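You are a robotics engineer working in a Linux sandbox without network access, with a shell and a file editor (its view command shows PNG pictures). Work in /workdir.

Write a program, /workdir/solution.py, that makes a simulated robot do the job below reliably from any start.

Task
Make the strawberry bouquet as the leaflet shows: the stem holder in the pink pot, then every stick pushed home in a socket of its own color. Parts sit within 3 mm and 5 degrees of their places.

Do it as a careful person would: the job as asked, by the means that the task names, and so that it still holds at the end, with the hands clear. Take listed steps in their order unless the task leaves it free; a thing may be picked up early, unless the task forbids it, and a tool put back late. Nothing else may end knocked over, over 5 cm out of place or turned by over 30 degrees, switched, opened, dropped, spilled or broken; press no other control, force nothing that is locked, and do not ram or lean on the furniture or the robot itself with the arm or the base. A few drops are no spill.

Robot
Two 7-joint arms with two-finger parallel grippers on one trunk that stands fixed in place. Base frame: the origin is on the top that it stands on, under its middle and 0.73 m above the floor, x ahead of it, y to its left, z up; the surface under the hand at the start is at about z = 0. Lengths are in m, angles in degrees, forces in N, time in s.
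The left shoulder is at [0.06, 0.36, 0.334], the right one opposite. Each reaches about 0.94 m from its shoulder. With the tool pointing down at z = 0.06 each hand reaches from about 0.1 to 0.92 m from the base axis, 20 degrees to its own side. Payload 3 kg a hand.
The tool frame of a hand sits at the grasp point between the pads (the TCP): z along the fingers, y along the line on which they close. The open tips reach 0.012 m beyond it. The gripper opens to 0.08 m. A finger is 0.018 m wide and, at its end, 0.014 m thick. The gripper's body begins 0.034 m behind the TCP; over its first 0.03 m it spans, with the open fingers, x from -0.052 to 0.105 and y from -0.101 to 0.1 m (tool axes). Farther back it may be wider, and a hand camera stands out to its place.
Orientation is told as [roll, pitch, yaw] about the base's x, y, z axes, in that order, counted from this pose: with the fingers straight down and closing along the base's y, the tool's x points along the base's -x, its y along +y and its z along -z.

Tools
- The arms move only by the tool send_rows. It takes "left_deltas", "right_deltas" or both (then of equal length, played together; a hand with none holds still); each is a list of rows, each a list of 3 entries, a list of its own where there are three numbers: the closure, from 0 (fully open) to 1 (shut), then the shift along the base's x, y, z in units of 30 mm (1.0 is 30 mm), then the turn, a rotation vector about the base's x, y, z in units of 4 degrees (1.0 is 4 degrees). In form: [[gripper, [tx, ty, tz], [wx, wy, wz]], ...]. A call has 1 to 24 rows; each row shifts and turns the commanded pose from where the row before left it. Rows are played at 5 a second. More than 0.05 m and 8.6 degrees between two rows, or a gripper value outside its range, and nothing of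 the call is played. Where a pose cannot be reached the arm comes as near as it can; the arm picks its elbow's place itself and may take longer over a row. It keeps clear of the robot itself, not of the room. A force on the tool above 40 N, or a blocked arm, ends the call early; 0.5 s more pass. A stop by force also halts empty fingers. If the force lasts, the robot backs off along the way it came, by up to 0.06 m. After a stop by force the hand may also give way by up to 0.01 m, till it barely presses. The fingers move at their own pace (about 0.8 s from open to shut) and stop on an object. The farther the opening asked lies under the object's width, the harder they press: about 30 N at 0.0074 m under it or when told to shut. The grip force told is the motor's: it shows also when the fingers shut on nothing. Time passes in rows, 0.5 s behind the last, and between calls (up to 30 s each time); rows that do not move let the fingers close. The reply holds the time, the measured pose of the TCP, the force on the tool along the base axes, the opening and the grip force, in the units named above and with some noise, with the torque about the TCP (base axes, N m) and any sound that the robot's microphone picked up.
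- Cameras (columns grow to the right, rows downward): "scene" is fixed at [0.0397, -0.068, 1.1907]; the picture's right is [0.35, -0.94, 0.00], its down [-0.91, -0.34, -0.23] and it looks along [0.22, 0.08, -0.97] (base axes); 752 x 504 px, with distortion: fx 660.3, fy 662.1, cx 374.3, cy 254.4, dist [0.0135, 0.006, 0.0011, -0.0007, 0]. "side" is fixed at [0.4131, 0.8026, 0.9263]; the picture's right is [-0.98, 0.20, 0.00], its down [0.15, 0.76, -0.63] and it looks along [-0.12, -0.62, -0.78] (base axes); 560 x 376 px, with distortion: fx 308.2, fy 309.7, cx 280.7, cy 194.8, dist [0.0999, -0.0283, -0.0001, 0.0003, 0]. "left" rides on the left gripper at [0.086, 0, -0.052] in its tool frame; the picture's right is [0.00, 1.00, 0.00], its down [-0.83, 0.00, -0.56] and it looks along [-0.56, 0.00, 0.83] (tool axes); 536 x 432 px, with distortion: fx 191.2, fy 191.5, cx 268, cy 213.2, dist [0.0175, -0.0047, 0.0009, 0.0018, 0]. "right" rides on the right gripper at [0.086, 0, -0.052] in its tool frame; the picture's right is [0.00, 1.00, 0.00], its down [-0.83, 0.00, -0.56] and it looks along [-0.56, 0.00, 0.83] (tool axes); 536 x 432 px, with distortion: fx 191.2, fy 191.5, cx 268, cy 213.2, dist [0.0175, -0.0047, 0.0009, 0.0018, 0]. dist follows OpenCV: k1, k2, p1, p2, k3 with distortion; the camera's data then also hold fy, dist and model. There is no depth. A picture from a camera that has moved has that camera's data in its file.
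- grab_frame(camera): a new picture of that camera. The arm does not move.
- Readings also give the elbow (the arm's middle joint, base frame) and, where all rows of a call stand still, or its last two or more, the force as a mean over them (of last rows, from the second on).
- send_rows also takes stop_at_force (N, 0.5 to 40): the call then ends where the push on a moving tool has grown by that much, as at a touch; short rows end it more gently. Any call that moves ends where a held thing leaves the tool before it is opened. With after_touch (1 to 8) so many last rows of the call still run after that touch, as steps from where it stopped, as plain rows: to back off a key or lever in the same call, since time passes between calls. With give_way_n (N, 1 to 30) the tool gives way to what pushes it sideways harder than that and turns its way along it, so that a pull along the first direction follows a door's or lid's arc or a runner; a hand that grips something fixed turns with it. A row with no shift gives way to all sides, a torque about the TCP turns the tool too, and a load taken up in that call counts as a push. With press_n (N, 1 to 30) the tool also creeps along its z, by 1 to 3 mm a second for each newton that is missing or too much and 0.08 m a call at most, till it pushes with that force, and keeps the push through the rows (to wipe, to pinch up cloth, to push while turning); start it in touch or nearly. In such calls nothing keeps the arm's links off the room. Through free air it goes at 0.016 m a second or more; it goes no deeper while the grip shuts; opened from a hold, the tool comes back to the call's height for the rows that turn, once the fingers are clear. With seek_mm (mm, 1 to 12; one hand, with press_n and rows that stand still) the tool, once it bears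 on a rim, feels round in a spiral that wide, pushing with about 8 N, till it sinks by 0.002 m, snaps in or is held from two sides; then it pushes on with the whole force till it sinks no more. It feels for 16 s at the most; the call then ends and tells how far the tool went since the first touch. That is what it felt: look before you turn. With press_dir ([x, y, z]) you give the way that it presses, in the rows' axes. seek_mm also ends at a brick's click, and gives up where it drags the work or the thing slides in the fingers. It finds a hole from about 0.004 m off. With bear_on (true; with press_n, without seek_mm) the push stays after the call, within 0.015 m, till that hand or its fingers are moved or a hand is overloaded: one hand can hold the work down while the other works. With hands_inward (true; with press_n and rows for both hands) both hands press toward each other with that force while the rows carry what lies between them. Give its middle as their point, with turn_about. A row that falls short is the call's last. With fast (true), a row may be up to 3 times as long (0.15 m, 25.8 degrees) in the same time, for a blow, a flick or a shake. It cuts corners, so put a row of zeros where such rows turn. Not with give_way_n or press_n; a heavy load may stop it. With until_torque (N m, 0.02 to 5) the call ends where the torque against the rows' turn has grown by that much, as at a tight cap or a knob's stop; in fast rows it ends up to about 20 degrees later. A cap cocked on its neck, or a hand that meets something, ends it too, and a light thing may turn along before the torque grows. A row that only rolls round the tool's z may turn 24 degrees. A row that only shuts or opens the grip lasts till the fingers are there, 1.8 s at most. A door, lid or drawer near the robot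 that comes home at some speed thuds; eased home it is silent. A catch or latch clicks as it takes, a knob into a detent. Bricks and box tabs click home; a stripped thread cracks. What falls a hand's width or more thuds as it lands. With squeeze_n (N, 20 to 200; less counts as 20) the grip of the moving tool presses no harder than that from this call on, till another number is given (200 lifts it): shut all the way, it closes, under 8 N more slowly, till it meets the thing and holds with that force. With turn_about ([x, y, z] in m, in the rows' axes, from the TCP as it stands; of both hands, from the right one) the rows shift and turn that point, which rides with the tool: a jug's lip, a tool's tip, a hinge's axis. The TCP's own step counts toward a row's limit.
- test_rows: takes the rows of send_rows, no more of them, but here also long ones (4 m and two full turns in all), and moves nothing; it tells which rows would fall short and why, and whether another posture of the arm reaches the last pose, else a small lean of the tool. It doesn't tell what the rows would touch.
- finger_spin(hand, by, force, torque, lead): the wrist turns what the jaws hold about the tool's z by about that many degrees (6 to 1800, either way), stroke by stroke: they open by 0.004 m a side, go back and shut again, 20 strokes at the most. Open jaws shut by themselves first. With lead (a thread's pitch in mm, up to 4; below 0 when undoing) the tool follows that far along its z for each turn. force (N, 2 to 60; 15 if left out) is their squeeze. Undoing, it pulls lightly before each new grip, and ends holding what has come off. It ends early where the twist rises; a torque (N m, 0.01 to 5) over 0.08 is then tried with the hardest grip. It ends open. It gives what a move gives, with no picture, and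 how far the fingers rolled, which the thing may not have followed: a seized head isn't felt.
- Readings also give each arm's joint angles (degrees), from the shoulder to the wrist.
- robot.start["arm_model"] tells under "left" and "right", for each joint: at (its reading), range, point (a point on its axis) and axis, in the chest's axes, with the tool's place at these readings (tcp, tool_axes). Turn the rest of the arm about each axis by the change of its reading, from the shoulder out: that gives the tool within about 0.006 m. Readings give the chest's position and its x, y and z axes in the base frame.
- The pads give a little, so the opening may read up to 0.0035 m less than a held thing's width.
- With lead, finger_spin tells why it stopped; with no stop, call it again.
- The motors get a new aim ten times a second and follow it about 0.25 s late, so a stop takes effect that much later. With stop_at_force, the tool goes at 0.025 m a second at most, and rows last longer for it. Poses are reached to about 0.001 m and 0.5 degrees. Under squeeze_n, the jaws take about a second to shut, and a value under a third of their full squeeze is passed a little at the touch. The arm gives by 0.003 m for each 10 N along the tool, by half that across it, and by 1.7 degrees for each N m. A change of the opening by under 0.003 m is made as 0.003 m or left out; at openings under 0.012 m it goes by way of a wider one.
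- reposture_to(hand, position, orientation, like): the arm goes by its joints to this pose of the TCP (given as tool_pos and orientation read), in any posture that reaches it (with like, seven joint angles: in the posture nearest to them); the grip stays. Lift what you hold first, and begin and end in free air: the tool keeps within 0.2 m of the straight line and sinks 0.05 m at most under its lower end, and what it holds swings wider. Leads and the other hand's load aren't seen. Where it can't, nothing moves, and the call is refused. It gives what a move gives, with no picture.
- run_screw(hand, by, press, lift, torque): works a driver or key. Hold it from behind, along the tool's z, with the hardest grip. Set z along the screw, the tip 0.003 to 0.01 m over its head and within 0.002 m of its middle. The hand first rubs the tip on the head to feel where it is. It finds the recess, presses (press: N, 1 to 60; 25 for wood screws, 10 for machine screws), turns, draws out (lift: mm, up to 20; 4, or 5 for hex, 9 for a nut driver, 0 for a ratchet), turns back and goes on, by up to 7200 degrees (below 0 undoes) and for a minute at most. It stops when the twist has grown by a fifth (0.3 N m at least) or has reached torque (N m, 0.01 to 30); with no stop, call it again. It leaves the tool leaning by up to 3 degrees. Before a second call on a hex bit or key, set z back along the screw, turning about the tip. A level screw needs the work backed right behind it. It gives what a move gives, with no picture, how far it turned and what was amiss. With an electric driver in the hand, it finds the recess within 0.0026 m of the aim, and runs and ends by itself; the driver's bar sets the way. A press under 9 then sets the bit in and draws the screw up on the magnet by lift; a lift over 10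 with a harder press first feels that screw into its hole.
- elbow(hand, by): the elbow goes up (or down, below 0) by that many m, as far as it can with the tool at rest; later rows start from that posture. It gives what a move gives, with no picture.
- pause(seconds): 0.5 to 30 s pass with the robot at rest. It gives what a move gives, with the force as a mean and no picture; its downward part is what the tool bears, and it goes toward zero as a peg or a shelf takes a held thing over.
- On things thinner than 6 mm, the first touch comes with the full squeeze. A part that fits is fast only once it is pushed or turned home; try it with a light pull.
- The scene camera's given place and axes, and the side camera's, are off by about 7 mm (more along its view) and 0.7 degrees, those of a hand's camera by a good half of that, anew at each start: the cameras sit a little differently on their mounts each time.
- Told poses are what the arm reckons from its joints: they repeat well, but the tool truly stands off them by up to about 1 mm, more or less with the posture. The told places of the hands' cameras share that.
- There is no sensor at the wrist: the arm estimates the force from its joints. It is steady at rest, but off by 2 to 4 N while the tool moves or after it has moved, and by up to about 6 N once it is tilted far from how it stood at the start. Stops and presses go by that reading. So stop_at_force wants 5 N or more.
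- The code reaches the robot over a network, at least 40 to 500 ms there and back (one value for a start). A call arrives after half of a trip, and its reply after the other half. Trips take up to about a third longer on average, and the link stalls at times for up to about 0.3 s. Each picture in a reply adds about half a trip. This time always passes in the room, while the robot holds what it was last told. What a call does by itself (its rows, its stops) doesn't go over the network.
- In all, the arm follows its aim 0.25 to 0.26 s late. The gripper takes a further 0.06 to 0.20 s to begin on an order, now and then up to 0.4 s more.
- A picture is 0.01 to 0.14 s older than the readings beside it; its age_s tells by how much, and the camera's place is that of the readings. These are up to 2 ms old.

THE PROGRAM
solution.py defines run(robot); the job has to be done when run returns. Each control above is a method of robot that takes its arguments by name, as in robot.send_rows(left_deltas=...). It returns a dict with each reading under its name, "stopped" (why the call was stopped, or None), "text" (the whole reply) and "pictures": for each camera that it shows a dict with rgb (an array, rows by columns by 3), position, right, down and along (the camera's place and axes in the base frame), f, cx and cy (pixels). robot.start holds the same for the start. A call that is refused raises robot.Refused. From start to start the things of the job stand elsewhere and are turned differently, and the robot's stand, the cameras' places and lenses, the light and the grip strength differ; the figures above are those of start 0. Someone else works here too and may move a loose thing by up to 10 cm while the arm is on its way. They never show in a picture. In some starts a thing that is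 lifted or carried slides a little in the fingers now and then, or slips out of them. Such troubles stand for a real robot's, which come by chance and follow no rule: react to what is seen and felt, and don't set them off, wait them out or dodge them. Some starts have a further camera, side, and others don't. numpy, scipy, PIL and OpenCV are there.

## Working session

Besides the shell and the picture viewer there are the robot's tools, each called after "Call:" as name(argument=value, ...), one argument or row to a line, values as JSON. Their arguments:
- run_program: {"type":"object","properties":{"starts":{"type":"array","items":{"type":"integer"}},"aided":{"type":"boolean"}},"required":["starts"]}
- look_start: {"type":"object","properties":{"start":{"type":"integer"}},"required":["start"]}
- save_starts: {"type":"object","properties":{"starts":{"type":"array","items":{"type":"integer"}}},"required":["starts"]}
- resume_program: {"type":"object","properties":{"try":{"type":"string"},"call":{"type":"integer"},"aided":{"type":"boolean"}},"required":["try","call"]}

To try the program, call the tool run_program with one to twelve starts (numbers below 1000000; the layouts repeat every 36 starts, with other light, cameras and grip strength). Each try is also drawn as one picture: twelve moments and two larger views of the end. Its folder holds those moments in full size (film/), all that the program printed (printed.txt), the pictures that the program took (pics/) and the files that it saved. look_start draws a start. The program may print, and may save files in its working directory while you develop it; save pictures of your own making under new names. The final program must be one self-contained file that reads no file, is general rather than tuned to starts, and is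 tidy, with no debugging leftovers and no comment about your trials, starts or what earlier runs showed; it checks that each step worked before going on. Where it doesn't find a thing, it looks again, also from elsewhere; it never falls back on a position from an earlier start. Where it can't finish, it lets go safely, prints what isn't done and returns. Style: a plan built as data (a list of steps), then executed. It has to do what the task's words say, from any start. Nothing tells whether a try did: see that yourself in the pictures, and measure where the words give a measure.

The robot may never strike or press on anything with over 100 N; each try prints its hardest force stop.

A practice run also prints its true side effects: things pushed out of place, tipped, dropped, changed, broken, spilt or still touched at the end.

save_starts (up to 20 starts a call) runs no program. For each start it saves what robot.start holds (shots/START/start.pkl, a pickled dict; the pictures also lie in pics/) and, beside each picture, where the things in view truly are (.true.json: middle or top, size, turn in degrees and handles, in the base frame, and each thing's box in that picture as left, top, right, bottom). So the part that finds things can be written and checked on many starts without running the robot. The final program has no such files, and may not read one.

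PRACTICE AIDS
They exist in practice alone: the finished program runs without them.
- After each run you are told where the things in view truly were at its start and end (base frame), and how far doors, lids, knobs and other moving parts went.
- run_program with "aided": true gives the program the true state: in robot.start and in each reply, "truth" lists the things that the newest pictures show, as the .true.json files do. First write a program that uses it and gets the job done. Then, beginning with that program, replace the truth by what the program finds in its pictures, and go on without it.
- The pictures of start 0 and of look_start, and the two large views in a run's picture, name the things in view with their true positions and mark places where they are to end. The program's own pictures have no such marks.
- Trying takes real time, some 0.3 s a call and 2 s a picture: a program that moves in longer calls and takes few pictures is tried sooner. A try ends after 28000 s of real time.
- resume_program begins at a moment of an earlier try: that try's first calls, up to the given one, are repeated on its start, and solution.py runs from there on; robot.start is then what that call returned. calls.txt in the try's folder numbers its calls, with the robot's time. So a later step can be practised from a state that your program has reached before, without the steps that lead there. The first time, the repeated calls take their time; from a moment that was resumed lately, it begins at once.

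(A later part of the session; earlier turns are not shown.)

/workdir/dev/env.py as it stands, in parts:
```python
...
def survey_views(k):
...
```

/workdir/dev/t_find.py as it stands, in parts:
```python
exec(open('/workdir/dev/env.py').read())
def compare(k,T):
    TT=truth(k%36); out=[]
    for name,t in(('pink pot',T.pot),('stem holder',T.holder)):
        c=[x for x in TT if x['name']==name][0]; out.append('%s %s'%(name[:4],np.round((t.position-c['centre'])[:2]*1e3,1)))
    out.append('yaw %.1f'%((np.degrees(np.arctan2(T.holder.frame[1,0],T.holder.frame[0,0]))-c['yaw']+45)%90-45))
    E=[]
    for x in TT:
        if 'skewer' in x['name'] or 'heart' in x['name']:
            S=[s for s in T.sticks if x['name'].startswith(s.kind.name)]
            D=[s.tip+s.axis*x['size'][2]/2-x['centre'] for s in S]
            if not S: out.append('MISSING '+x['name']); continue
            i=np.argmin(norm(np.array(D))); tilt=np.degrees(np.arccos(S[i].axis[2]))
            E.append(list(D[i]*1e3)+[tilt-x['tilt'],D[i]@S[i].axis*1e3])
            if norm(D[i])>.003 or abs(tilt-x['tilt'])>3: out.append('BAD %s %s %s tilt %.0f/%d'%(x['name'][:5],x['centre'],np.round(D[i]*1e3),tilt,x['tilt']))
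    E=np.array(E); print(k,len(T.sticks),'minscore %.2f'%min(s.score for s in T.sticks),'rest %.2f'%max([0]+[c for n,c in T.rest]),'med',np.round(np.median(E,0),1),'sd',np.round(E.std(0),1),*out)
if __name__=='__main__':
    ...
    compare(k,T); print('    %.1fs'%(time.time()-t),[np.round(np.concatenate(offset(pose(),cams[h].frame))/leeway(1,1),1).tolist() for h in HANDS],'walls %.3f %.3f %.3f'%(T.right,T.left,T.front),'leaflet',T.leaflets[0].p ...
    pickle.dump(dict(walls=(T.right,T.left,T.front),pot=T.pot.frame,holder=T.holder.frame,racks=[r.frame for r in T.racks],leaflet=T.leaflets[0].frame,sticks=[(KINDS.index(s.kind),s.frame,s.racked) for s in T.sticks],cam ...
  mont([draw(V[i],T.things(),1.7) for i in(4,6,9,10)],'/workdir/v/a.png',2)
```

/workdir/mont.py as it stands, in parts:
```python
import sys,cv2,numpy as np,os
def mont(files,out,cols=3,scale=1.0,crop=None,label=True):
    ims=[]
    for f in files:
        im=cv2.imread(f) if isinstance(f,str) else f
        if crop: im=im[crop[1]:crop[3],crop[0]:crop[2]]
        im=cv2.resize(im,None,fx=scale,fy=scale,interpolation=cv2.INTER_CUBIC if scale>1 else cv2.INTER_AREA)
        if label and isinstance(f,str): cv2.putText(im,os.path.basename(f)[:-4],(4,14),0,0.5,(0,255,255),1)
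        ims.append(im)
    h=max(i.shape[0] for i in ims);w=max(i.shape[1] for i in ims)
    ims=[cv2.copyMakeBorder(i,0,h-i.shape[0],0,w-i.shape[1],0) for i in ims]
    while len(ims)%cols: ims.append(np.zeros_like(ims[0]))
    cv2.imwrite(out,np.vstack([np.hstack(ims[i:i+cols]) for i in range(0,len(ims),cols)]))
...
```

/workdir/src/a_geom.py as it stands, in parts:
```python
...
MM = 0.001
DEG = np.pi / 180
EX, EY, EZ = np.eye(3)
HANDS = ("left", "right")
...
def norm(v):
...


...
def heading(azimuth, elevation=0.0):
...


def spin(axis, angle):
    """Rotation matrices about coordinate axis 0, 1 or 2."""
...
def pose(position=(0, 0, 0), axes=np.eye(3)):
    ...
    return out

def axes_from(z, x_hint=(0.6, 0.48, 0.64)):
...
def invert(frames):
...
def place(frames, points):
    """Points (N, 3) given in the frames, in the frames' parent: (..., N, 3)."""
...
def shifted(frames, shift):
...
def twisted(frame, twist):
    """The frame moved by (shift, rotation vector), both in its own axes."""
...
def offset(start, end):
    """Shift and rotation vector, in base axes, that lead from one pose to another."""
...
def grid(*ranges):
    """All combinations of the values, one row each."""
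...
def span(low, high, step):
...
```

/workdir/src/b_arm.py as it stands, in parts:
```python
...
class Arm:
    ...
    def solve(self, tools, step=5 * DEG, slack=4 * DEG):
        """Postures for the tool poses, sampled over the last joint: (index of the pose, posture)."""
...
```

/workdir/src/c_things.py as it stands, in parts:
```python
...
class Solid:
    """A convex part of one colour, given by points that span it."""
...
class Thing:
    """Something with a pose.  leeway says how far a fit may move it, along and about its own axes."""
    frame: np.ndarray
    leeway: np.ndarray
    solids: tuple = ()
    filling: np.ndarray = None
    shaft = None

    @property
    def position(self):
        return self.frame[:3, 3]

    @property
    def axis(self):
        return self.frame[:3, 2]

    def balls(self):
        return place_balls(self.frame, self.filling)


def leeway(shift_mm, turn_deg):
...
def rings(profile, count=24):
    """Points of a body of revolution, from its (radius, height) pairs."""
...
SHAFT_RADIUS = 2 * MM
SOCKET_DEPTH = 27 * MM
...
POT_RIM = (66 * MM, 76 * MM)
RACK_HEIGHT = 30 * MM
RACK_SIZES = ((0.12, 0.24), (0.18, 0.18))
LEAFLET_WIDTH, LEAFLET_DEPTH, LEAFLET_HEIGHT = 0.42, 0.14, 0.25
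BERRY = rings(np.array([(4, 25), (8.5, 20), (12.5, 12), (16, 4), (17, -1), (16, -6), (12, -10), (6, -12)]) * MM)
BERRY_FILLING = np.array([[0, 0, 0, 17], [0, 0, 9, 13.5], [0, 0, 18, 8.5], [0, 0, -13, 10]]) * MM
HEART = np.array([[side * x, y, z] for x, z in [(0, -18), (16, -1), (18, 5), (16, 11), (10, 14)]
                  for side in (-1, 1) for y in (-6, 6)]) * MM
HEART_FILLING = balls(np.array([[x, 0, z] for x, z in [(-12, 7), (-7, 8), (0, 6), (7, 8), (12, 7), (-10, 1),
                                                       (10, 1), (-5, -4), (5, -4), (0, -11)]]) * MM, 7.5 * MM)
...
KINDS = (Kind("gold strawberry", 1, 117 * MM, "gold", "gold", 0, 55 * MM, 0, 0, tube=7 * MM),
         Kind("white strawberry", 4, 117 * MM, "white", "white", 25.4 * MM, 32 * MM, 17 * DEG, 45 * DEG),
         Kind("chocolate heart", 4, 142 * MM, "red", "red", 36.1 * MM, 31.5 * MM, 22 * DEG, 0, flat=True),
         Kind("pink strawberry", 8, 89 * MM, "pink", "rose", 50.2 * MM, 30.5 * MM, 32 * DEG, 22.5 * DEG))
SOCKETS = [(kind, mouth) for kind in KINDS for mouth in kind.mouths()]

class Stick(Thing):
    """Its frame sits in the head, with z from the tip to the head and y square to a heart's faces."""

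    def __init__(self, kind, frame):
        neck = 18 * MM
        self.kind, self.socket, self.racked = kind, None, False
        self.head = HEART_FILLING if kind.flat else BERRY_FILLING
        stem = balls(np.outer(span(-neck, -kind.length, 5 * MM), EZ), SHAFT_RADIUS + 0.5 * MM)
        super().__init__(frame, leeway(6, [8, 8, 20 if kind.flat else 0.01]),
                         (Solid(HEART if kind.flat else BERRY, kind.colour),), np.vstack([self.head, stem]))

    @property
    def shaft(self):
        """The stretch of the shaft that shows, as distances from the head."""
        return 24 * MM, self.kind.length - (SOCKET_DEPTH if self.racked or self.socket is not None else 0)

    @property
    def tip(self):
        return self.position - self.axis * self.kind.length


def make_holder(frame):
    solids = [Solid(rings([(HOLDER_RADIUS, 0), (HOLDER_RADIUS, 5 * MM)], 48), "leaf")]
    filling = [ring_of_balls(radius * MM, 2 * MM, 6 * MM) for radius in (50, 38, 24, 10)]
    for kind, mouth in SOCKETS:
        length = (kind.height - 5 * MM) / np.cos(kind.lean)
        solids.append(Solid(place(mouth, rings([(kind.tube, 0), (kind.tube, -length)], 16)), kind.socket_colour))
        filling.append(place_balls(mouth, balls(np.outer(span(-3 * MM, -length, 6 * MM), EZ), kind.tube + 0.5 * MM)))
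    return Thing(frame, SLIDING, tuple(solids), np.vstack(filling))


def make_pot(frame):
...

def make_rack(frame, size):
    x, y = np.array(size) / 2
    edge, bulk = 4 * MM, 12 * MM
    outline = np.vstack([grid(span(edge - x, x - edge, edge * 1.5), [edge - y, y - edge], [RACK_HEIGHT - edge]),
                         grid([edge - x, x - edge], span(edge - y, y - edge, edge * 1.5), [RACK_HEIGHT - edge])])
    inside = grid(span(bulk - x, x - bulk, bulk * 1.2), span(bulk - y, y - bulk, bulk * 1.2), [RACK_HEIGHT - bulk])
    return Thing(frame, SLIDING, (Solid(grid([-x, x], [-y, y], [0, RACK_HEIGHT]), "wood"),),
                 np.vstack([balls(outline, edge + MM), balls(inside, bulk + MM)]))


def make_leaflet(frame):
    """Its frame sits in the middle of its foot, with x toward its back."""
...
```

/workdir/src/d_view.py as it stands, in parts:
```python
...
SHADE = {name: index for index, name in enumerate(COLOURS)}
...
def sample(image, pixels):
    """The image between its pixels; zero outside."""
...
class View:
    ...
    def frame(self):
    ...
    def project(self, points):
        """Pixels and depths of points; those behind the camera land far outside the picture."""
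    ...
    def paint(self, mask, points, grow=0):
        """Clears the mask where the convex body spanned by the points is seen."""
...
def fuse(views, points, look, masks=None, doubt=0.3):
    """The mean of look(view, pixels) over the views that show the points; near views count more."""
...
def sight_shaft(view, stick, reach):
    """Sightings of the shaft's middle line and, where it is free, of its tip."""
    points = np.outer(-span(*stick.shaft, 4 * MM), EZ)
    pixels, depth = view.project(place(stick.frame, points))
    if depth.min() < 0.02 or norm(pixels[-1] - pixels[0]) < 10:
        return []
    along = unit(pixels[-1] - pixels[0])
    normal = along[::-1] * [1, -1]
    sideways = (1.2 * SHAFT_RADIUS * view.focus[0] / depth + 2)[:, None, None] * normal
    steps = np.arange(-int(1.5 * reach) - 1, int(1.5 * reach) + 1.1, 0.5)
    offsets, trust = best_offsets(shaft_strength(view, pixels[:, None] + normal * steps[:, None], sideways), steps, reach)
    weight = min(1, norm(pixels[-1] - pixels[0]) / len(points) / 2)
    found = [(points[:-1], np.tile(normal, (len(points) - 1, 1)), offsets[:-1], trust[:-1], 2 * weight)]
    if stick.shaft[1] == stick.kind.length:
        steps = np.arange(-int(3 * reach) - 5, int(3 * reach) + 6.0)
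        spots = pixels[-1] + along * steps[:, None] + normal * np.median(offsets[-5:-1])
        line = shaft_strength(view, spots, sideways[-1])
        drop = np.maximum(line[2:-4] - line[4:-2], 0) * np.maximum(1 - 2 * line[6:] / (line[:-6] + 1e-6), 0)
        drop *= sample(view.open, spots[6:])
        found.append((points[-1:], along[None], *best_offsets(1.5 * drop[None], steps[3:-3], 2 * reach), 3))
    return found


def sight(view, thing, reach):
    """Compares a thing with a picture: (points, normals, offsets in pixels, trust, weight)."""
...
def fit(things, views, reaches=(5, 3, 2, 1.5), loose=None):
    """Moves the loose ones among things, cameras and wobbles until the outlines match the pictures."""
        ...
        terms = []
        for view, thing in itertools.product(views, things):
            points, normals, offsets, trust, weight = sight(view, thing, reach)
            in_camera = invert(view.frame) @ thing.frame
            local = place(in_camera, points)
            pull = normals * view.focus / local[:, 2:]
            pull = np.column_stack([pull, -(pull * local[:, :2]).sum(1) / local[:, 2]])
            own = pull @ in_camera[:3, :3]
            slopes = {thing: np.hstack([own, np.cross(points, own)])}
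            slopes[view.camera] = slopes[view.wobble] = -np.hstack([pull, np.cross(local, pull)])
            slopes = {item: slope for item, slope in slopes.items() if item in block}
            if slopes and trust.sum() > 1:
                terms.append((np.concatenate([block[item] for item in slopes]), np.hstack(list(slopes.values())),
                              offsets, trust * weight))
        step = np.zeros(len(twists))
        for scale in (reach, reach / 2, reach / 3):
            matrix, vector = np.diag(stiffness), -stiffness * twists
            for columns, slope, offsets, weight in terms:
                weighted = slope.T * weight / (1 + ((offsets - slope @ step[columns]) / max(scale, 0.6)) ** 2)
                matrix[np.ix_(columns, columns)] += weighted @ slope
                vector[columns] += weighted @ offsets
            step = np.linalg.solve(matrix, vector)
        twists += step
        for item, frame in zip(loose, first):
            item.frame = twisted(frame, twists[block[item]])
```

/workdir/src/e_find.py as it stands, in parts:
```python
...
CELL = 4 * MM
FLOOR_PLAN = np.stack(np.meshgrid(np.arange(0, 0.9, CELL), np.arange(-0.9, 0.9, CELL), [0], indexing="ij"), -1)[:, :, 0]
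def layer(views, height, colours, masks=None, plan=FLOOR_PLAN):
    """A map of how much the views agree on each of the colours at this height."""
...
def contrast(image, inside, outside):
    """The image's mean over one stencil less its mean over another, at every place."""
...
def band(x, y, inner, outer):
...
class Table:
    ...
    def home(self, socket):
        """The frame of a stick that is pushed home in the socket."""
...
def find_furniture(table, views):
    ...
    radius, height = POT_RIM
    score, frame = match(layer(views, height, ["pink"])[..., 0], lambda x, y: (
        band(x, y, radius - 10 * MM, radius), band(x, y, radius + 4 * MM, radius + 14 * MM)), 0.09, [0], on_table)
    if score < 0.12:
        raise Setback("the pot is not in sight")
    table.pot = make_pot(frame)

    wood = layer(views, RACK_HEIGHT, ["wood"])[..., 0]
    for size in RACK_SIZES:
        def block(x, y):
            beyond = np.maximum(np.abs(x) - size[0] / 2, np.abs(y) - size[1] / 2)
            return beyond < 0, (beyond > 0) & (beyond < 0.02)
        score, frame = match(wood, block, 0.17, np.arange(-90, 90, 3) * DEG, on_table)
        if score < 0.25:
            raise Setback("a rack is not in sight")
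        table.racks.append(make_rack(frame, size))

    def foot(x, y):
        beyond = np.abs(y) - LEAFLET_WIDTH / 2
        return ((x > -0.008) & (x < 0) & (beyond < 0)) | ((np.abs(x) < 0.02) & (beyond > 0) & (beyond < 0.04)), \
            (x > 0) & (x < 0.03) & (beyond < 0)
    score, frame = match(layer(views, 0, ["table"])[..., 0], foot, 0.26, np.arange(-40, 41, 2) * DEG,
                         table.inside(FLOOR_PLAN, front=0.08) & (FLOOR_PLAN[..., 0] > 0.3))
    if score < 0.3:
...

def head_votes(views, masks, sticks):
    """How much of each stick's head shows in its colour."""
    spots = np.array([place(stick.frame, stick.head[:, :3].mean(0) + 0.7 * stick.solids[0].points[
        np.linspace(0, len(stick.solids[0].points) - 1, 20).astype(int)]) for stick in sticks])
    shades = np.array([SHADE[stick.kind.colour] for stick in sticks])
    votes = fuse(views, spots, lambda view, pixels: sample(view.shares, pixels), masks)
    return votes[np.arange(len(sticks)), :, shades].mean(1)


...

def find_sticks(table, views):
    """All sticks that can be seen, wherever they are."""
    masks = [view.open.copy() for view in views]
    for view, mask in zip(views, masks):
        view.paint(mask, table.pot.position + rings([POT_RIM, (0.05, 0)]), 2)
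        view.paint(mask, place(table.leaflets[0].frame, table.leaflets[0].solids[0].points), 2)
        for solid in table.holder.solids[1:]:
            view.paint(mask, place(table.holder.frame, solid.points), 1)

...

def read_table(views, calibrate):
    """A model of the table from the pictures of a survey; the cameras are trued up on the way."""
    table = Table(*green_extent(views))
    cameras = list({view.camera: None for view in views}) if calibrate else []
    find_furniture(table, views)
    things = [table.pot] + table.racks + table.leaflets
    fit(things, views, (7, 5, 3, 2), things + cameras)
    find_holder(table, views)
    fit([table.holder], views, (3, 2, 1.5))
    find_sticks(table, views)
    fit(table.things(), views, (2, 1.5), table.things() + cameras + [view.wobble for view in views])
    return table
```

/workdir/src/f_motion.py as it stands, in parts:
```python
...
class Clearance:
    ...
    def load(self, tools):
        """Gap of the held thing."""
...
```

View /workdir/v/a.png

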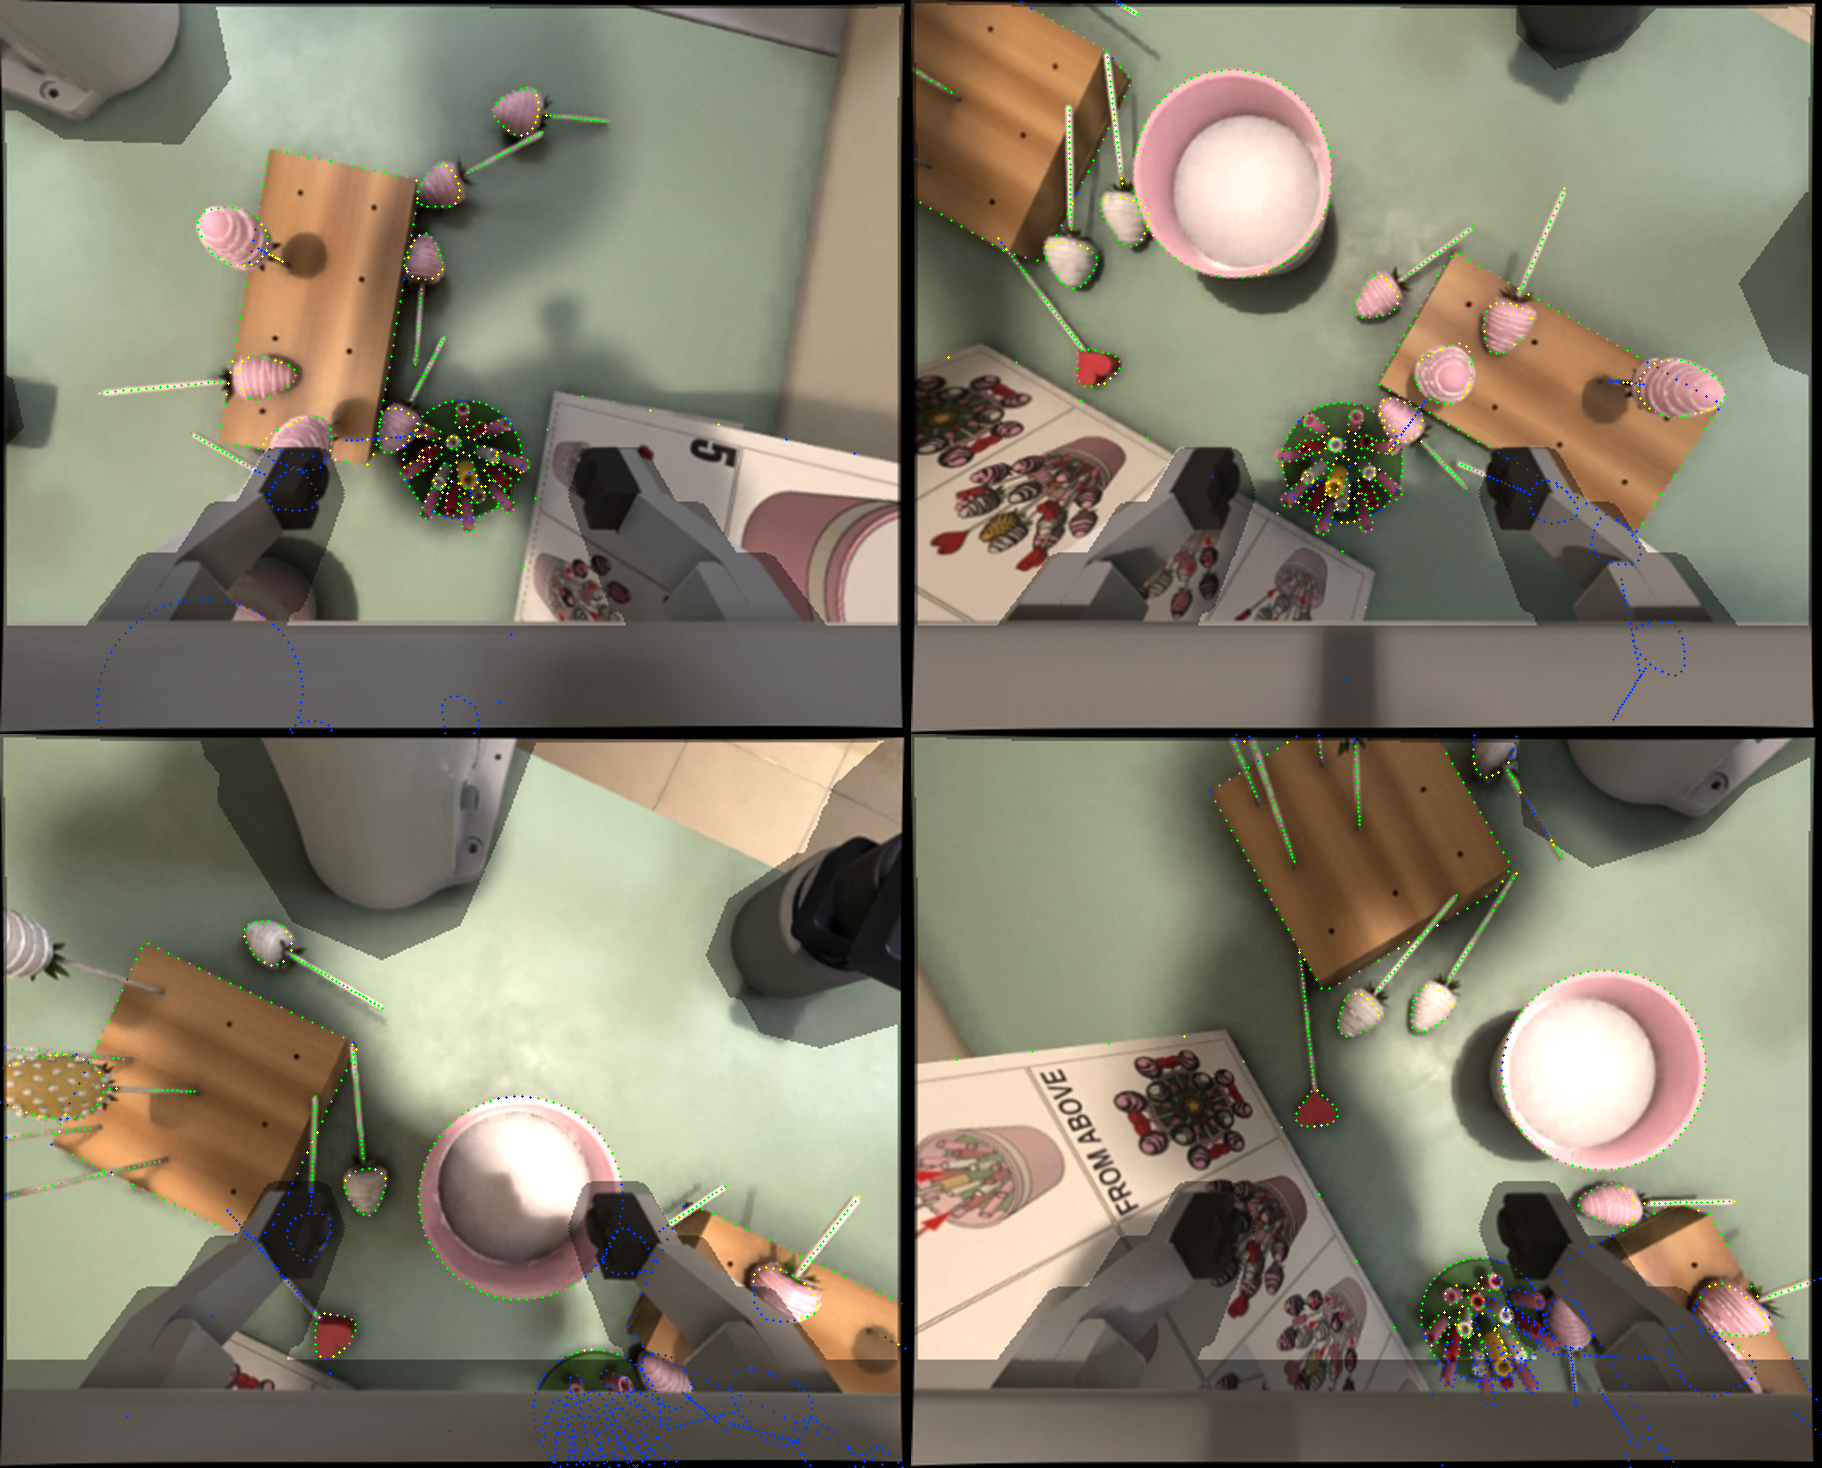

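```bash
cd /workdir && python3 - <<'E'
import re
s=open('src/c_things.py').read()
s=s.replace('''    """Something with a pose.  leeway says how far a fit may move it, along and about its own axes."""''','''    """Something with a pose.  leeway says how far a fit may shift it and turn it about its pivot."""''')
s=s.replace("    shaft = None\n","    shaft = None\n    pivot = np.zeros(3)\n")
old=s[s.index("class Stick(Thing):"):s.index("def make_holder")]
new='''class Stick(Thing):
    """Its frame sits in the head, with z from the tip to the head and y square to a heart's faces."""

    def __init__(self, kind, frame, racked=False, socket=None):
        self.kind, self.racked, self.socket = kind, racked, socket
        self.head = HEART_FILLING if kind.flat else BERRY_FILLING
        self.stem = balls(np.outer(span(-18 * MM, -kind.length, 5 * MM), EZ), SHAFT_RADIUS + 0.5 * MM)
        roll = 20 if kind.flat else 0.01
        super().__init__(frame, leeway(0.7, [2, 2, roll]) if self.standing else leeway(6, [8, 8, roll]),
                         (Solid(HEART if kind.flat else BERRY, kind.colour),), np.vstack([self.head, self.stem]))
        self.shaft = (24 * MM, kind.length - (SOCKET_DEPTH if self.standing else 0))
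        if self.standing:
            self.pivot = -EZ * kind.length

    @property
    def standing(self):
        return self.racked or self.socket is not None

    @property
    def tip(self):
        return self.position - self.axis * self.kind.length


'''
s=s.replace(old,new)
s=s.replace("RACK_SIZES = ((0.12, 0.24), (0.18, 0.18))","RACK_HOLES = ((2, 4), (3, 3))\nRACK_PITCH, RACK_FLOOR = 60 * MM, 6 * MM")
s=s.replace("def make_rack(frame, size):\n    x, y = np.array(size) / 2","def make_rack(frame, holes):\n    x, y = np.array(holes) * RACK_PITCH / 2")
open('src/c_things.py','w').write(s)

s=open('src/d_view.py').read()
s=s.replace("np.cross(points, own)","np.cross(points - thing.pivot, own)")
s=s.replace("item.frame = twisted(frame, twists[block[item]])","item.frame = twisted(frame @ pose(item.pivot), twists[block[item]]) @ pose(-item.pivot)")
s=s.replace("if stick.shaft[1] == stick.kind.length:","if not stick.standing:")
open('src/d_view.py','w').write(s)

s=open('src/e_find.py').read()
s=s.replace("for size in RACK_SIZES:","for holes in RACK_HOLES:").replace("np.abs(x) - size[0] / 2, np.abs(y) - size[1] / 2","np.abs(x) - holes[0] * RACK_PITCH / 2, np.abs(y) - holes[1] * RACK_PITCH / 2").replace("make_rack(frame, size)","make_rack(frame, holes)")
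old=s[s.index("def head_votes"):s.index("def read_table")]
new='''class StickSearch:
    """Finds the sticks one by one, the surest first; what is explained no longer counts as evidence."""

    def __init__(self, table, views):
        self.table, self.views = table, views
        self.masks = [view.open.copy() for view in views]
        self.explain(table.pot.position + rings([POT_RIM, (0.05, 0)]))
        for thing in table.leaflets + [table.holder]:
            for solid in thing.solids:
                if solid.colour != "leaf":
                    self.explain(place(thing.frame, solid.points))

    def explain(self, points):
        for view, mask in zip(self.views, self.masks):
            view.paint(mask, points, 1)

    def missing(self, kind):
        return kind.count - sum(stick.kind is kind for stick in self.table.sticks)

    def head_votes(self, sticks):
        """How much of each stick's head shows in its colour."""
        spots = np.array([place(stick.frame, stick.core) for stick in sticks])
        votes = fuse(self.views, spots, lambda view, pixels: sample(view.shares, pixels), self.masks)
        return votes[np.arange(len(sticks)), :, [SHADE[stick.kind.colour] for stick in sticks]].mean(1)

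    def shaft_votes(self, kind, head, axes):
        """How much a shaft shows behind the head, for each direction."""
        near = np.argsort([norm(view.frame[:3, 3] - head) for view in self.views])[:9]
        spots = head - axes[:, None] * span(28 * MM, kind.length - 4 * MM, 8 * MM)[:, None]
        votes = fuse([self.views[i] for i in near], spots, lambda view, pixels: sample(view.ridges, pixels),
                     [self.masks[i] for i in near])
        return np.sort(votes, 1)[:, :int(0.85 * votes.shape[1])].mean(1)

    def settle(self, stick):
        """The guess, turned and fitted to the pictures."""
        if stick.kind.flat:
            turned = [Stick(stick.kind, stick.frame @ pose(axes=spin(2, roll)), stick.racked, stick.socket)
                      for roll in np.arange(0, 180, 10) * DEG]
            stick = turned[np.argmax(self.head_votes(turned))]
        fit([stick], [view for view in self.views if norm(view.frame[:3, 3] - stick.position) < 0.55], (4, 2.5, 1.5))
        return stick

    def standing_guesses(self):
        guesses = [Stick(kind, self.table.home(socket), socket=socket)
                   for socket, (kind, _) in enumerate(SOCKETS) if self.table.seated]
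        for rack, holes in zip(self.table.racks, RACK_HOLES):
            feet = grid(*[(np.arange(count) - (count - 1) / 2) * RACK_PITCH for count in holes], [RACK_FLOOR])
            guesses += [Stick(kind, rack.frame @ pose(foot + EZ * kind.length), racked=True)
                        for foot in feet for kind in KINDS]
        return [self.settle(stick) for stick, vote in zip(guesses, self.head_votes(guesses)) if vote > 0.2]

    def loose_guesses(self):
        table, count = self.table, 6000
        near_table = (FLOOR_PLAN[0, :, 1] > table.right) & (FLOOR_PLAN[0, :, 1] < table.left + 0.15)
        plan = FLOOR_PLAN[FLOOR_PLAN[:, 0, 0] < table.front][:, near_table]
        heights = np.arange(6, 120, 8) * MM
        axes = heading(np.arange(count) * np.pi * (3 - 5 ** 0.5), np.arcsin(np.linspace(-0.65, 1, count)))
        x, y = np.meshgrid(*[np.arange(-8, 9) * CELL] * 2)
        kinds = [kind for kind in KINDS if self.missing(kind)]
        maps = [layer(self.views, height, [kind.colour for kind in kinds], self.masks, plan) for height in heights if kinds]
        for index, kind in enumerate(kinds):
            scores = np.array([contrast(one[..., index], band(x, y, 0, 14 * MM), band(x, y, 0.022, 0.032))
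                               + cv2.blur(one[..., index], (5, 5)) for one in maps]) / 2
            peaks = np.argwhere((scores == ndimage.maximum_filter(scores, (5, 7, 7))) & (scores > 0.15))
            for level, row, column in sorted(peaks, key=lambda peak: -scores[tuple(peak)])[:self.missing(kind) + 4]:
                head = plan[row, column] + EZ * heights[level]
                possible = axes[head[2] - axes[:, 2] * kind.length > -6 * MM]
                axis = possible[np.argmax(self.shaft_votes(kind, head, possible))]
                yield self.settle(Stick(kind, pose(head, axes_from(axis))))

    def take_best(self, guesses, needed):
        while guesses:
            scores = self.head_votes(guesses) * [
                1 if stick.standing else self.shaft_votes(stick.kind, stick.position, stick.axis[None])[0]
                for stick in guesses]
            if scores.max() < needed:
                self.table.rest.append((needed, scores.max()))
                return
            best = guesses[np.argmax(scores)]
            best.score = scores.max()
            self.table.sticks.append(best)
            self.explain(place(best.frame, best.solids[0].points))
            self.table.rest += [(needed, c) for s, c in zip(guesses, scores) if not self.missing(best.kind) and s.kind is best.kind and norm(s.position - best.position) > 0.018]
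            guesses = [stick for stick in guesses if self.missing(stick.kind) and norm(stick.position - best.position) > 0.018]

    def run(self):
        self.table.rest = []
        self.take_best(self.standing_guesses(), 0.45)
        self.take_best(list(self.loose_guesses()), 0.12)


'''
s=s.replace(old,new).replace("find_sticks(table, views)","StickSearch(table, views).run()")
open('src/e_find.py','w').write(s)
s=open('src/c_things.py').read()
s=s.replace("        self.shaft = (24","        self.core = 0.7 * self.solids[0].points[np.linspace(0, len(self.solids[0].points) - 1, 20).astype(int)]\n        self.shaft = (24")
open('src/c_things.py','w').write(s)
s=open('dev/t_find.py').read()
s=s.replace("'minscore %.2f'%min(s.score for s in T.sticks),'rest %.2f'%max([0]+[c for n,c in T.rest])","'stand %.2f/%.2f'%(min([1]+[s.score for s in T.sticks if s.standing]),max([0]+[c for n,c in T.rest if n>.3])),'loose %.2f/%.2f'%(min([1]+[s.score for s in T.sticks if not s.standing]),max([0]+[c for n,c in T.rest if n<.3]))")
open('dev/t_find.py','w').write(s)
E
export OMP_NUM_THREADS=1; (python3 dev/t_find.py 0 1 2 3 4 5 6 > /tmp/a.txt & python3 dev/t_find.py 7 8 9 10 11 12 > /tmp/b.txt; wait; cat /tmp/a.txt /tmp/b.txt)
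```

```text
0 17 stand 0.68/0.00 loose 0.66/0.30 med [ 0.3 -1.   0.5  0.2  0.2] sd [0.8 0.8 0.6 0.6 1. ] pink [ 0.6 -0. ] stem [-0.1 -1.2] yaw 0.3
    6.7s [[-1.1, 2.9, 8.5, 0.5, -0.3, -0.2], [1.0, 2.4, 3.5, 0.2, 0.1, 0.4]] walls -0.664 0.588 0.752 leaflet [ 0.527 -0.059  0.   ]
1 17 stand 0.75/0.00 loose 0.68/0.39 med [ 0.8 -0.5  0.5 -0.  -0.1] sd [0.5 0.7 0.7 0.5 0.7] pink [ 0.7 -0.4] stem [ 0.7 -1. ] yaw 0.0
    6.1s [[0.9, 1.7, 3.7, 0.0, -0.4, -0.7], [5.9, 4.8, -0.1, 0.0, 0.0, -0.2]] walls -0.664 0.584 0.752 leaflet [ 0.531 -0.035  0.   ]
2 17 stand 0.67/0.00 loose 0.66/0.37 med [-0.2  0.7  0.5 -0.1 -0.6] sd [0.7 0.6 0.7 0.9 0.7] pink [0.5 0.9] stem [0.2 0.3] yaw 0.3 BAD pink  [0.389, 0.083, 0.012] [1. 1. 1.] tilt 78/81
    6.3s [[2.0, 5.8, -1.7, 0.3, -0.3, 0.1], [0.2, 3.5, 4.4, -0.1, -0.7, -0.4]] walls -0.752 0.480 0.740 leaflet [ 0.517 -0.104  0.   ]
3 17 stand 0.74/0.00 loose 0.72/0.41 med [-1.7 -0.2  0.2  0.1 -0.1] sd [0.4 0.6 1.3 0.5 1.3] pink [-1.2  0.3] stem [-0.9 -0.9] yaw -0.1 BAD white [0.263, -0.31, 0.077] [-2.  1. -3.] tilt 1/1 BAD pink  [0.372, 0.272, 0.023] [-2. -2.  1.] tilt 104/104
    5.9s [[-1.1, -0.7, 0.4, 0.0, 0.2, 0.1], [2.0, 3.2, -1.6, -0.3, 0.5, 0.1]] walls -0.664 0.580 0.744 leaflet [ 0.517 -0.082  0.   ]
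4 17 stand 0.73/0.26 loose 0.61/0.41 med [ 0.5  1.2  0.3 -0.  -0.3] sd [0.5 0.4 1.  0.6 0.9] pink [0.4 1.6] stem [0.3 0.9] yaw 0.2 BAD pink  [0.261, 0.338, 0.063] [ 0.  2. -3.] tilt 1/1 BAD pink  [0.325, 0.222, 0.063] [ 0.  2. -2.] tilt 2/1
    5.8s [[2.1, -3.5, -1.5, 0.4, -0.4, 0.2], [0.2, 3.0, -1.2, -0.0, 0.4, -0.1]] walls -0.660 0.580 0.744 leaflet [ 0.521 -0.051  0.   ]
5 17 stand 0.64/0.00 loose 0.67/0.35 med [-0.1  1.1  0.3 -0.1 -0.3] sd [0.5 0.7 1.  0.7 0.8] pink [-0.4  0.6] stem [0.2 0.8] yaw 0.1
    5.4s [[0.2, 0.9, 2.4, -0.5, -0.4, 0.3], [-0.9, -3.1, 12.4, -0.0, -0.6, 0.3]] walls -0.760 0.488 0.748 leaflet [ 0.507 -0.254  0.   ]
6 17 stand 0.70/0.00 loose 0.63/0.42 med [-0.9 -0.6  0.4  0.2  0.2] sd [0.5 0.5 1.  0.4 1.1] pink [-1.3 -0.3] stem [-1.  -0.5] yaw 0.1
    5.1s [[-0.5, -3.6, -0.0, -0.3, -0.1, -0.4], [-3.9, 3.7, -0.3, 0.2, -0.2, -0.1]] walls -0.652 0.584 0.744 leaflet [0.523 0.066 0.   ]
7 17 stand 0.72/0.23 loose 0.45/0.39 med [0.1 0.2 0.5 0.1 0.4] sd [0.7 0.7 0.8 0.9 0.8] pink [0.8 0.8] stem [-0.4 -0.6] yaw 0.5
    6.1s [[-2.8, 1.2, 1.5, -0.2, 0.1, -0.0], [3.3, 0.6, 1.6, -0.1, -0.1, 0.1]] walls -0.712 0.532 0.744 leaflet [ 0.524 -0.095  0.   ]
8 17 stand 0.74/0.00 loose 0.63/0.25 med [0.5 0.7 0.4 0.1 0. ] sd [0.7 0.6 0.8 0.8 0.9] pink [1.5 0.6] stem [0.4 0.1] yaw -0.1
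    6.5s [[-1.1, 1.4, 1.4, 0.0, -0.4, 0.2], [-5.5, -1.8, 1.3, 0.1, -0.0, -0.2]] walls -0.552 0.688 0.748 leaflet [0.527 0.1   0.   ]
9 17 stand 0.78/0.00 loose 0.61/0.37 med [-0.8 -0.2  0.4  0.3  0. ] sd [0.4 0.5 0.7 0.6 0.7] pink [-0.1 -0.8] stem [-0.5 -0.7] yaw 0.3
    6.5s [[-1.5, 4.3, 2.2, 0.2, 0.0, -0.1], [-1.0, 3.0, 4.8, 0.5, 0.3, -0.0]] walls -0.564 0.680 0.748 leaflet [0.539 0.046 0.   ]
10 17 stand 0.76/0.00 loose 0.54/0.47 med [ 0.   1.4  0.5  0.  -0.1] sd [0.6 0.8 0.8 0.7 0.9] pink [0.1 1. ] stem [0.2 1.1] yaw 0.0
    6.2s [[-1.3, 2.4, 7.5, -0.1, 0.1, -0.4], [-2.1, -0.1, 4.0, -0.2, -0.0, 0.2]] walls -0.660 0.588 0.752 leaflet [ 0.532 -0.021  0.   ]
11 17 stand 0.74/0.24 loose 0.72/0.38 med [ 0.8 -1.1  0.4 -0.  -0.3] sd [0.9 0.7 0.6 0.5 0.9] pink [ 1.2 -0.8] stem [ 1. -1.] yaw -0.2 BAD pink  [0.248, 0.085, 0.023] [ 2. -2.  1.] tilt 104/104
    6.0s [[-1.5, 5.2, -3.7, 0.5, -0.3, -0.1], [-0.1, -2.0, -6.5, -0.2, -0.5, -0.4]] walls -0.648 0.580 0.740 leaflet [ 0.539 -0.05   0.   ]
12 17 stand 0.76/0.00 loose 0.29/0.44 med [ 0.2  0.7  0.3  0.2 -0. ] sd [0.5 3.4 1.6 4.3 1.6] pink [0.7 0.8] stem [-0.1 -0.2] yaw 0.0 BAD pink  [0.398, 0.159, 0.043] [  1. -12.  -5.] tilt 120/137
    5.2s [[-4.9, -2.2, 2.2, 0.2, -0.2, 0.2], [-0.6, -2.7, 0.4, 0.1, 0.5, -0.0]] walls -0.660 0.588 0.752 leaflet [ 0.527 -0.014  0.   ]
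```

```bash
cd /workdir && cat > dev/shapecal.py <<'E'
exec(open('/workdir/dev/env.py').read())
names=[];x0=[];sig=[]
def P(n,v,s): names.append(n);x0.append(v);sig.append(s)
for n,v in (('r0x',60),('r0y',120),('r1x',90),('r1y',90),('rh',30),('pot',66),('lw',210),('ld',140),('lz',0),('disc',54.5),('dz',5)): P(n,v,5)
for i,k in enumerate(KINDS):
    P(f'ring{i}',k.ring*1e3,3 if i else 1e-3);P(f'h{i}',k.height*1e3,3 if i else .2);P(f'lean{i}',k.lean/DEG,3 if i else 1e-3);P(f'tube{i}',k.tube*1e3,2)
P('paz',22.5,3)
prof=[(4, 25), (8.5, 20), (12.5, 12), (16, 4), (17, -1), (16, -6), (12, -10), (6, -12)]
for j,(r,z) in enumerate(prof): P(f'br{j}',r,1);P(f'bz{j}',z,.4)
for j,(x,z) in enumerate([(0, -18), (16, -1), (18, 5), (16, 11), (10, 14)]): P(f'hx{j}',x,1);P(f'hz{j}',z,1)
P('hy',6,.5);P('dzg',0,2);P('dzw',0,.001);P('dzp',0,2);P('sw',1,.05);P('sp',1,.001);P('sg',1,.05)
NB=len(names)
for c in COLOURS: P('bias_'+c,0,float(sys.argv[1]))
x=np.array(x0,float);sig=np.array(sig);x0=x.copy()
def shapes(x):
    p=dict(zip(names,x));o={}
    o['r0']=[grid([-p['r0x'],p['r0x']],[-p['r0y'],p['r0y']],[0,p['rh']])*MM];o['r1']=[grid([-p['r1x'],p['r1x']],[-p['r1y'],p['r1y']],[0,p['rh']])*MM]
    o['pot']=[rings([(p['pot']*MM,.076)],60)]
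    o['leaf']=[np.array([[e[0],s*p['lw'],e[1]] for e in((0,p['lz']),(p['ld'],250)) for s in(-1,1)])*MM]
    H=[rings([(p['disc']*MM,0),(p['disc']*MM,p['dz']*MM)],48)]
    for i,k in enumerate(KINDS):
        az=k.first_azimuth+np.arange(k.count)*2*np.pi/k.count
        if i==3: az=az+(p['paz']-22.5)*DEG*np.array([1,-1]*4)
        for m in pose(heading(az)*p[f'ring{i}']*MM+EZ*p[f'h{i}']*MM,spin(2,az-np.pi/2)@spin(0,-p[f'lean{i}']*DEG)):
            H.append(place(m,rings([(p[f'tube{i}']*MM,0),(p[f'tube{i}']*MM,-(p[f'h{i}']-p['dz'])*MM/np.cos(p[f'lean{i}']*DEG))],16)))
    o['holder']=H
    B=rings(np.array([(p[f'br{j}'],p[f'bz{j}']) for j in range(8)])*MM)
    for i,c in((0,'g'),(1,'w'),(3,'p')): o[i]=[B*[p['s'+c],p['s'+c],1]+EZ*p['dz'+c]*MM]
    o[2]=[np.array([[s*p[f'hx{j}'],y,p[f'hz{j}']] for j in range(5) for s in(-1,1) for y in(-p['hy'],p['hy'])])*MM]
    return o
def outline2(view,thing,solid,D,spacing=4.):
    pixels, depth = view.project(place(thing.frame, solid.points))
    if depth.min() < 0.02 or (pixels.min(0) > view.open.shape[::-1]).any() or (pixels.max(0) < 0).any(): return np.zeros((0,3,NB))
    hull = cv2.convexHull(pixels.astype(np.float32), returnPoints=False)[:, 0]
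    after = np.roll(hull, -1); sides = pixels[after] - pixels[hull]; ends = np.cumsum(norm(sides))
    count = int(np.clip(ends[-1] / spacing, 8, 80)); along = (np.arange(count) + 0.5) * ends[-1] / count
    side = np.searchsorted(ends, along); share = (1 - (ends[side] - along) / norm(sides)[side])[:, None]
    share = (share / depth[after[side], None] / (share / depth[after[side], None] + (1 - share) / depth[hull[side], None]))[...,None]
    return D[hull[side]]*(1-share)+D[after[side]]*share
sets=[]
for k in (0,1,3,4,5,6,8,9,10,11):
    st,V,cams,_=survey_views(k);d=pickle.load(open(f'/workdir/data/T{k}.pkl','rb'))
    for h in HANDS: cams[h].frame=d['cams'][h]
    TH=[('pot',make_pot(d['pot'])),('holder',make_holder(d['holder'])),('leaf',make_leaflet(d['leaflet']))]+[(f'r{i}',make_rack(f,RACK_HOLES[i])) for i,f in enumerate(d['racks'])]+[(i,Stick(KINDS[i],f,r)) for i,f,r in d['sticks']]
    for _,t in TH:
        if getattr(t,'racked',0): t.frame=shifted(t.frame,EZ*(.006-t.tip[2])); t.leeway=t.leeway*[3,3,.1,1,1,1]
    for v in V: del v.rgb
    L=[t for _,t in TH]+[cams[h] for h in HANDS]+[v.wobble for v in V]
    sets.append((k,V,TH,L,[i.frame for i in L],np.zeros(6*len(L)),cams))
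for it in range(4):
    S=shapes(x);DD={n:[np.zeros(p.shape+(NB,)) for p in S[n]] for n in S}
    for j in range(NB):
        y=x.copy();y[j]+=.01;S2=shapes(y)
        for n in S:
            for D,a,b in zip(DD[n],S[n],S2[n]): D[...,j]=(b-a)/.01
    A=np.diag(sig**-2.);b=-(x-x0)/sig**2;back=[];res={}
    for k,V,TH,L,first,tw,cams in sets:
        n=len(tw);blk={i:np.arange(6)+6*j for j,i in enumerate(L)};stf=np.concatenate([i.leeway for i in L])**-2.
        M=np.zeros((n+len(x),)*2);M[:n,:n]=np.diag(stf);g=np.zeros(len(M));g[:n]=-stf*tw
        for name,t in TH:
            t.solids=tuple(Solid(p,s.colour) for p,s in zip(S[name],t.solids))
            for v in V:
                pts,nor,off,tr,w=sight(v,t,1.5)
                if tr.sum()<1: continue
                Ds=[outline2(v,t,s,D) for s,D in zip(t.solids,DD[name])];sh=np.repeat([SHADE[s.colour] for s in t.solids],[len(d) for d in Ds]);Ds=np.concatenate(Ds);m=len(Ds)
                ic=invert(v.frame)@t.frame;lo=place(ic,pts);pu=nor*v.focus/lo[:,2:];pu=np.column_stack([pu,-(pu*lo[:,:2]).sum(1)/lo[:,2]]);own=pu@ic[:3,:3]
                Js=np.zeros((len(pts),len(x)));Js[:m,:NB]=np.einsum('ni,nik->nk',own[:m],Ds);Js[np.arange(m),NB+sh]=1;off=off-Js[:,NB:]@x[NB:]
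                cj=-np.hstack([pu,np.cross(lo,pu)]);J=np.hstack([own,np.cross(pts-t.pivot,own),cj,cj,Js]);c=np.concatenate([blk[t],blk[v.camera],blk[v.wobble],n+np.arange(len(x))])
                W=tr*w/(1+(off/.6)**2)*2;M[np.ix_(c,c)]+=(J.T*W)@J;g[c]+=(J.T*W)@off
                res.setdefault(name,[]).extend(off[:m][tr[:m]>.5]);res.setdefault('shaft',[]).extend(off[m:][tr[m:]>.5])
        K=np.linalg.solve(M[:n,:n],np.column_stack([M[:n,n:],g[:n]]));A+=M[n:,n:]-M[n:,:n]@K[:,:-1];b+=g[n:]-M[n:,:n]@K[:,-1];back.append(K)
    dx=np.linalg.solve(A,b);x+=dx
    for (k,V,TH,L,first,tw,cams),K in zip(sets,back):
        tw+=K[:,-1]-K[:,:-1]@dx
        for j,(i,f) in enumerate(zip(L,first)): i.frame=twisted(f@pose(i.pivot),tw[6*j:6*j+6])@pose(-i.pivot)
    print(it,{n:round(float(np.median(np.abs(r))),2) for n,r in res.items()})
print(' '.join('%s=%.2f'%(n,v) for n,v in zip(names,x)))
print(np.array([np.concatenate(offset(pose(),s[6][h].frame))/leeway(1,1) for s in sets for h in HANDS]).round(1).T)
print('wobble sd',np.std([np.concatenate(offset(pose(),v.wobble.frame))/leeway(1,1) for s in sets for v in s[1]],0))
E
export OMP_NUM_THREADS=1; time python3 dev/shapecal.py 0.001;  python3 dev/shapecal.py 0.5 | sed -n 4,5p
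```

```text
0 {'pot': 0.53, 'shaft': 0.31, 'holder': 0.7, 'leaf': 0.51, 'r0': 0.5, 'r1': 0.42, 2: 0.76, 3: 0.91, 1: 0.97, 0: 0.9}
1 {'pot': 0.18, 'shaft': 0.12, 'holder': 0.51, 'leaf': 0.18, 'r0': 0.3, 'r1': 0.28, 2: 0.39, 3: 0.55, 1: 0.7, 0: 0.88}
2 {'pot': 0.17, 'shaft': 0.11, 'holder': 0.46, 'leaf': 0.13, 'r0': 0.27, 'r1': 0.27, 2: 0.34, 3: 0.43, 1: 0.56, 0: 0.8}
3 {'pot': 0.16, 'shaft': 0.11, 'holder': 0.44, 'leaf': 0.12, 'r0': 0.27, 'r1': 0.26, 2: 0.32, 3: 0.4, 1: 0.51, 0: 0.78}
r0x=59.94 r0y=119.75 r1x=90.17 r1y=90.39 rh=29.81 pot=66.72 lw=210.98 ld=141.76 lz=4.51 disc=53.55 dz=8.45 ring0=0.00 h0=55.25 lean0=-0.00 tube0=8.24 ring1=25.86 h1=32.54 lean1=16.73 tube1=6.11 ring2=36.36 h2=31.13 lean2=21.75 tube2=4.98 ring3=50.50 h3=30.07 lean3=32.22 tube3=5.51 paz=22.43 br0=3.97 bz0=24.79 br1=8.95 bz1=20.22 br2=13.34 bz2=12.28 br3=16.30 bz3=4.30 br4=17.56 bz4=-1.51 br5=16.86 bz5=-9.49 br6=14.86 bz6=-11.46 br7=7.61 bz7=-15.45 hx0=0.15 hz0=-16.72 hx1=15.51 hz1=-0.20 hx2=17.64 hz2=5.72 hx3=16.17 hz3=10.55 hx4=12.05 hz4=13.69 hy=5.64 dzg=-0.04 dzw=-0.00 dzp=-0.52 sw=1.01 sp=1.00 sg=0.94 bias_table=0.00 bias_leaf=-0.00 bias_white=-0.00 bias_gold=0.00 bias_wood=-0.00 bias_pink=0.00 bias_rose=-0.00 bias_red=-0.00
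[[-0.8  0.3  1.4  5.2 -0.3  1.9  2.5  0.   1.6 -1.6  0.3 -4.3  0.  -6.  -0.5 -1.2 -0.8 -2.8 -0.9 -0.6]
 [ 1.7  1.4  0.8  3.9 -1.9  2.4 -3.9  2.3  1.2 -3.1 -4.6  3.   0.7 -2.7  3.4  2.3  2.2 -0.4  4.5 -2.5]
 [ 7.9  2.5  3.1 -1.  -0.2 -2.6 -2.  -2.   1.5 11.6 -0.5 -1.2  0.4  0.3  1.4  4.2  6.9  3.2 -4.1 -7.3]
 [ 0.3  0.  -0.1 -0.1 -0.2 -0.4  0.3 -0.1 -0.6 -0.1 -0.4  0.  -0.1  0.   0.1  0.4 -0.2 -0.3  0.4 -0.2]
 [-0.3  0.1 -0.4  0.   0.2  0.5 -0.3  0.3 -0.4 -0.6 -0.1 -0.2 -0.5 -0.  -0.   0.3  0.1  0.  -0.3 -0.5]
 [-0.2  0.4 -0.7 -0.3  0.1  0.1  0.2 -0.1  0.4  0.3 -0.3 -0.1  0.2 -0.1 -0.1 -0.  -0.3  0.2 -0.1 -0.4]]
wobble sd [0.457 0.329 0.255 0.041 0.053 0.047]
3 {'pot': 0.23, 'shaft': 0.11, 'holder': 0.42, 'leaf': 0.14, 'r0': 0.26, 'r1': 0.26, 2: 0.33, 3: 0.38, 1: 0.49, 0: 0.78}
r0x=61.22 r0y=121.06 r1x=91.44 r1y=91.63 rh=29.79 pot=67.03 lw=211.81 ld=144.13 lz=4.27 disc=54.34 dz=8.16 ring0=0.00 h0=55.24 lean0=-0.00 tube0=8.53 ring1=25.97 h1=32.75 lean1=16.84 tube1=7.25 ring2=36.54 h2=31.38 lean2=22.11 tube2=5.84 ring3=50.90 h3=30.56 lean3=32.65 tube3=6.77 paz=22.43 br0=4.02 bz0=25.31 br1=9.25 bz1=20.43 br2=13.65 bz2=12.43 br3=16.65 bz3=4.36 br4=17.85 bz4=-1.42 br5=17.29 bz5=-8.84 br6=15.57 bz6=-11.77 br7=8.00 bz7=-16.10 hx0=0.13 hz0=-17.16 hx1=15.97 hz1=-0.21 hx2=18.13 hz2=5.91 hx3=16.67 hz3=10.58 hx4=12.26 hz4=14.39 hy=5.96 dzg=-0.14 dzw=-0.00 dzp=-0.61 sw=1.04 sp=1.00 sg=0.94 bias_table=0.00 bias_leaf=-0.50 bias_white=-0.81 bias_gold=-0.17 bias_wood=-0.94 bias_pink=-0.29 bias_rose=-0.90 bias_red=-0.64
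real	0m10.352s
user	0m10.420s
sys	0m0.561s
```

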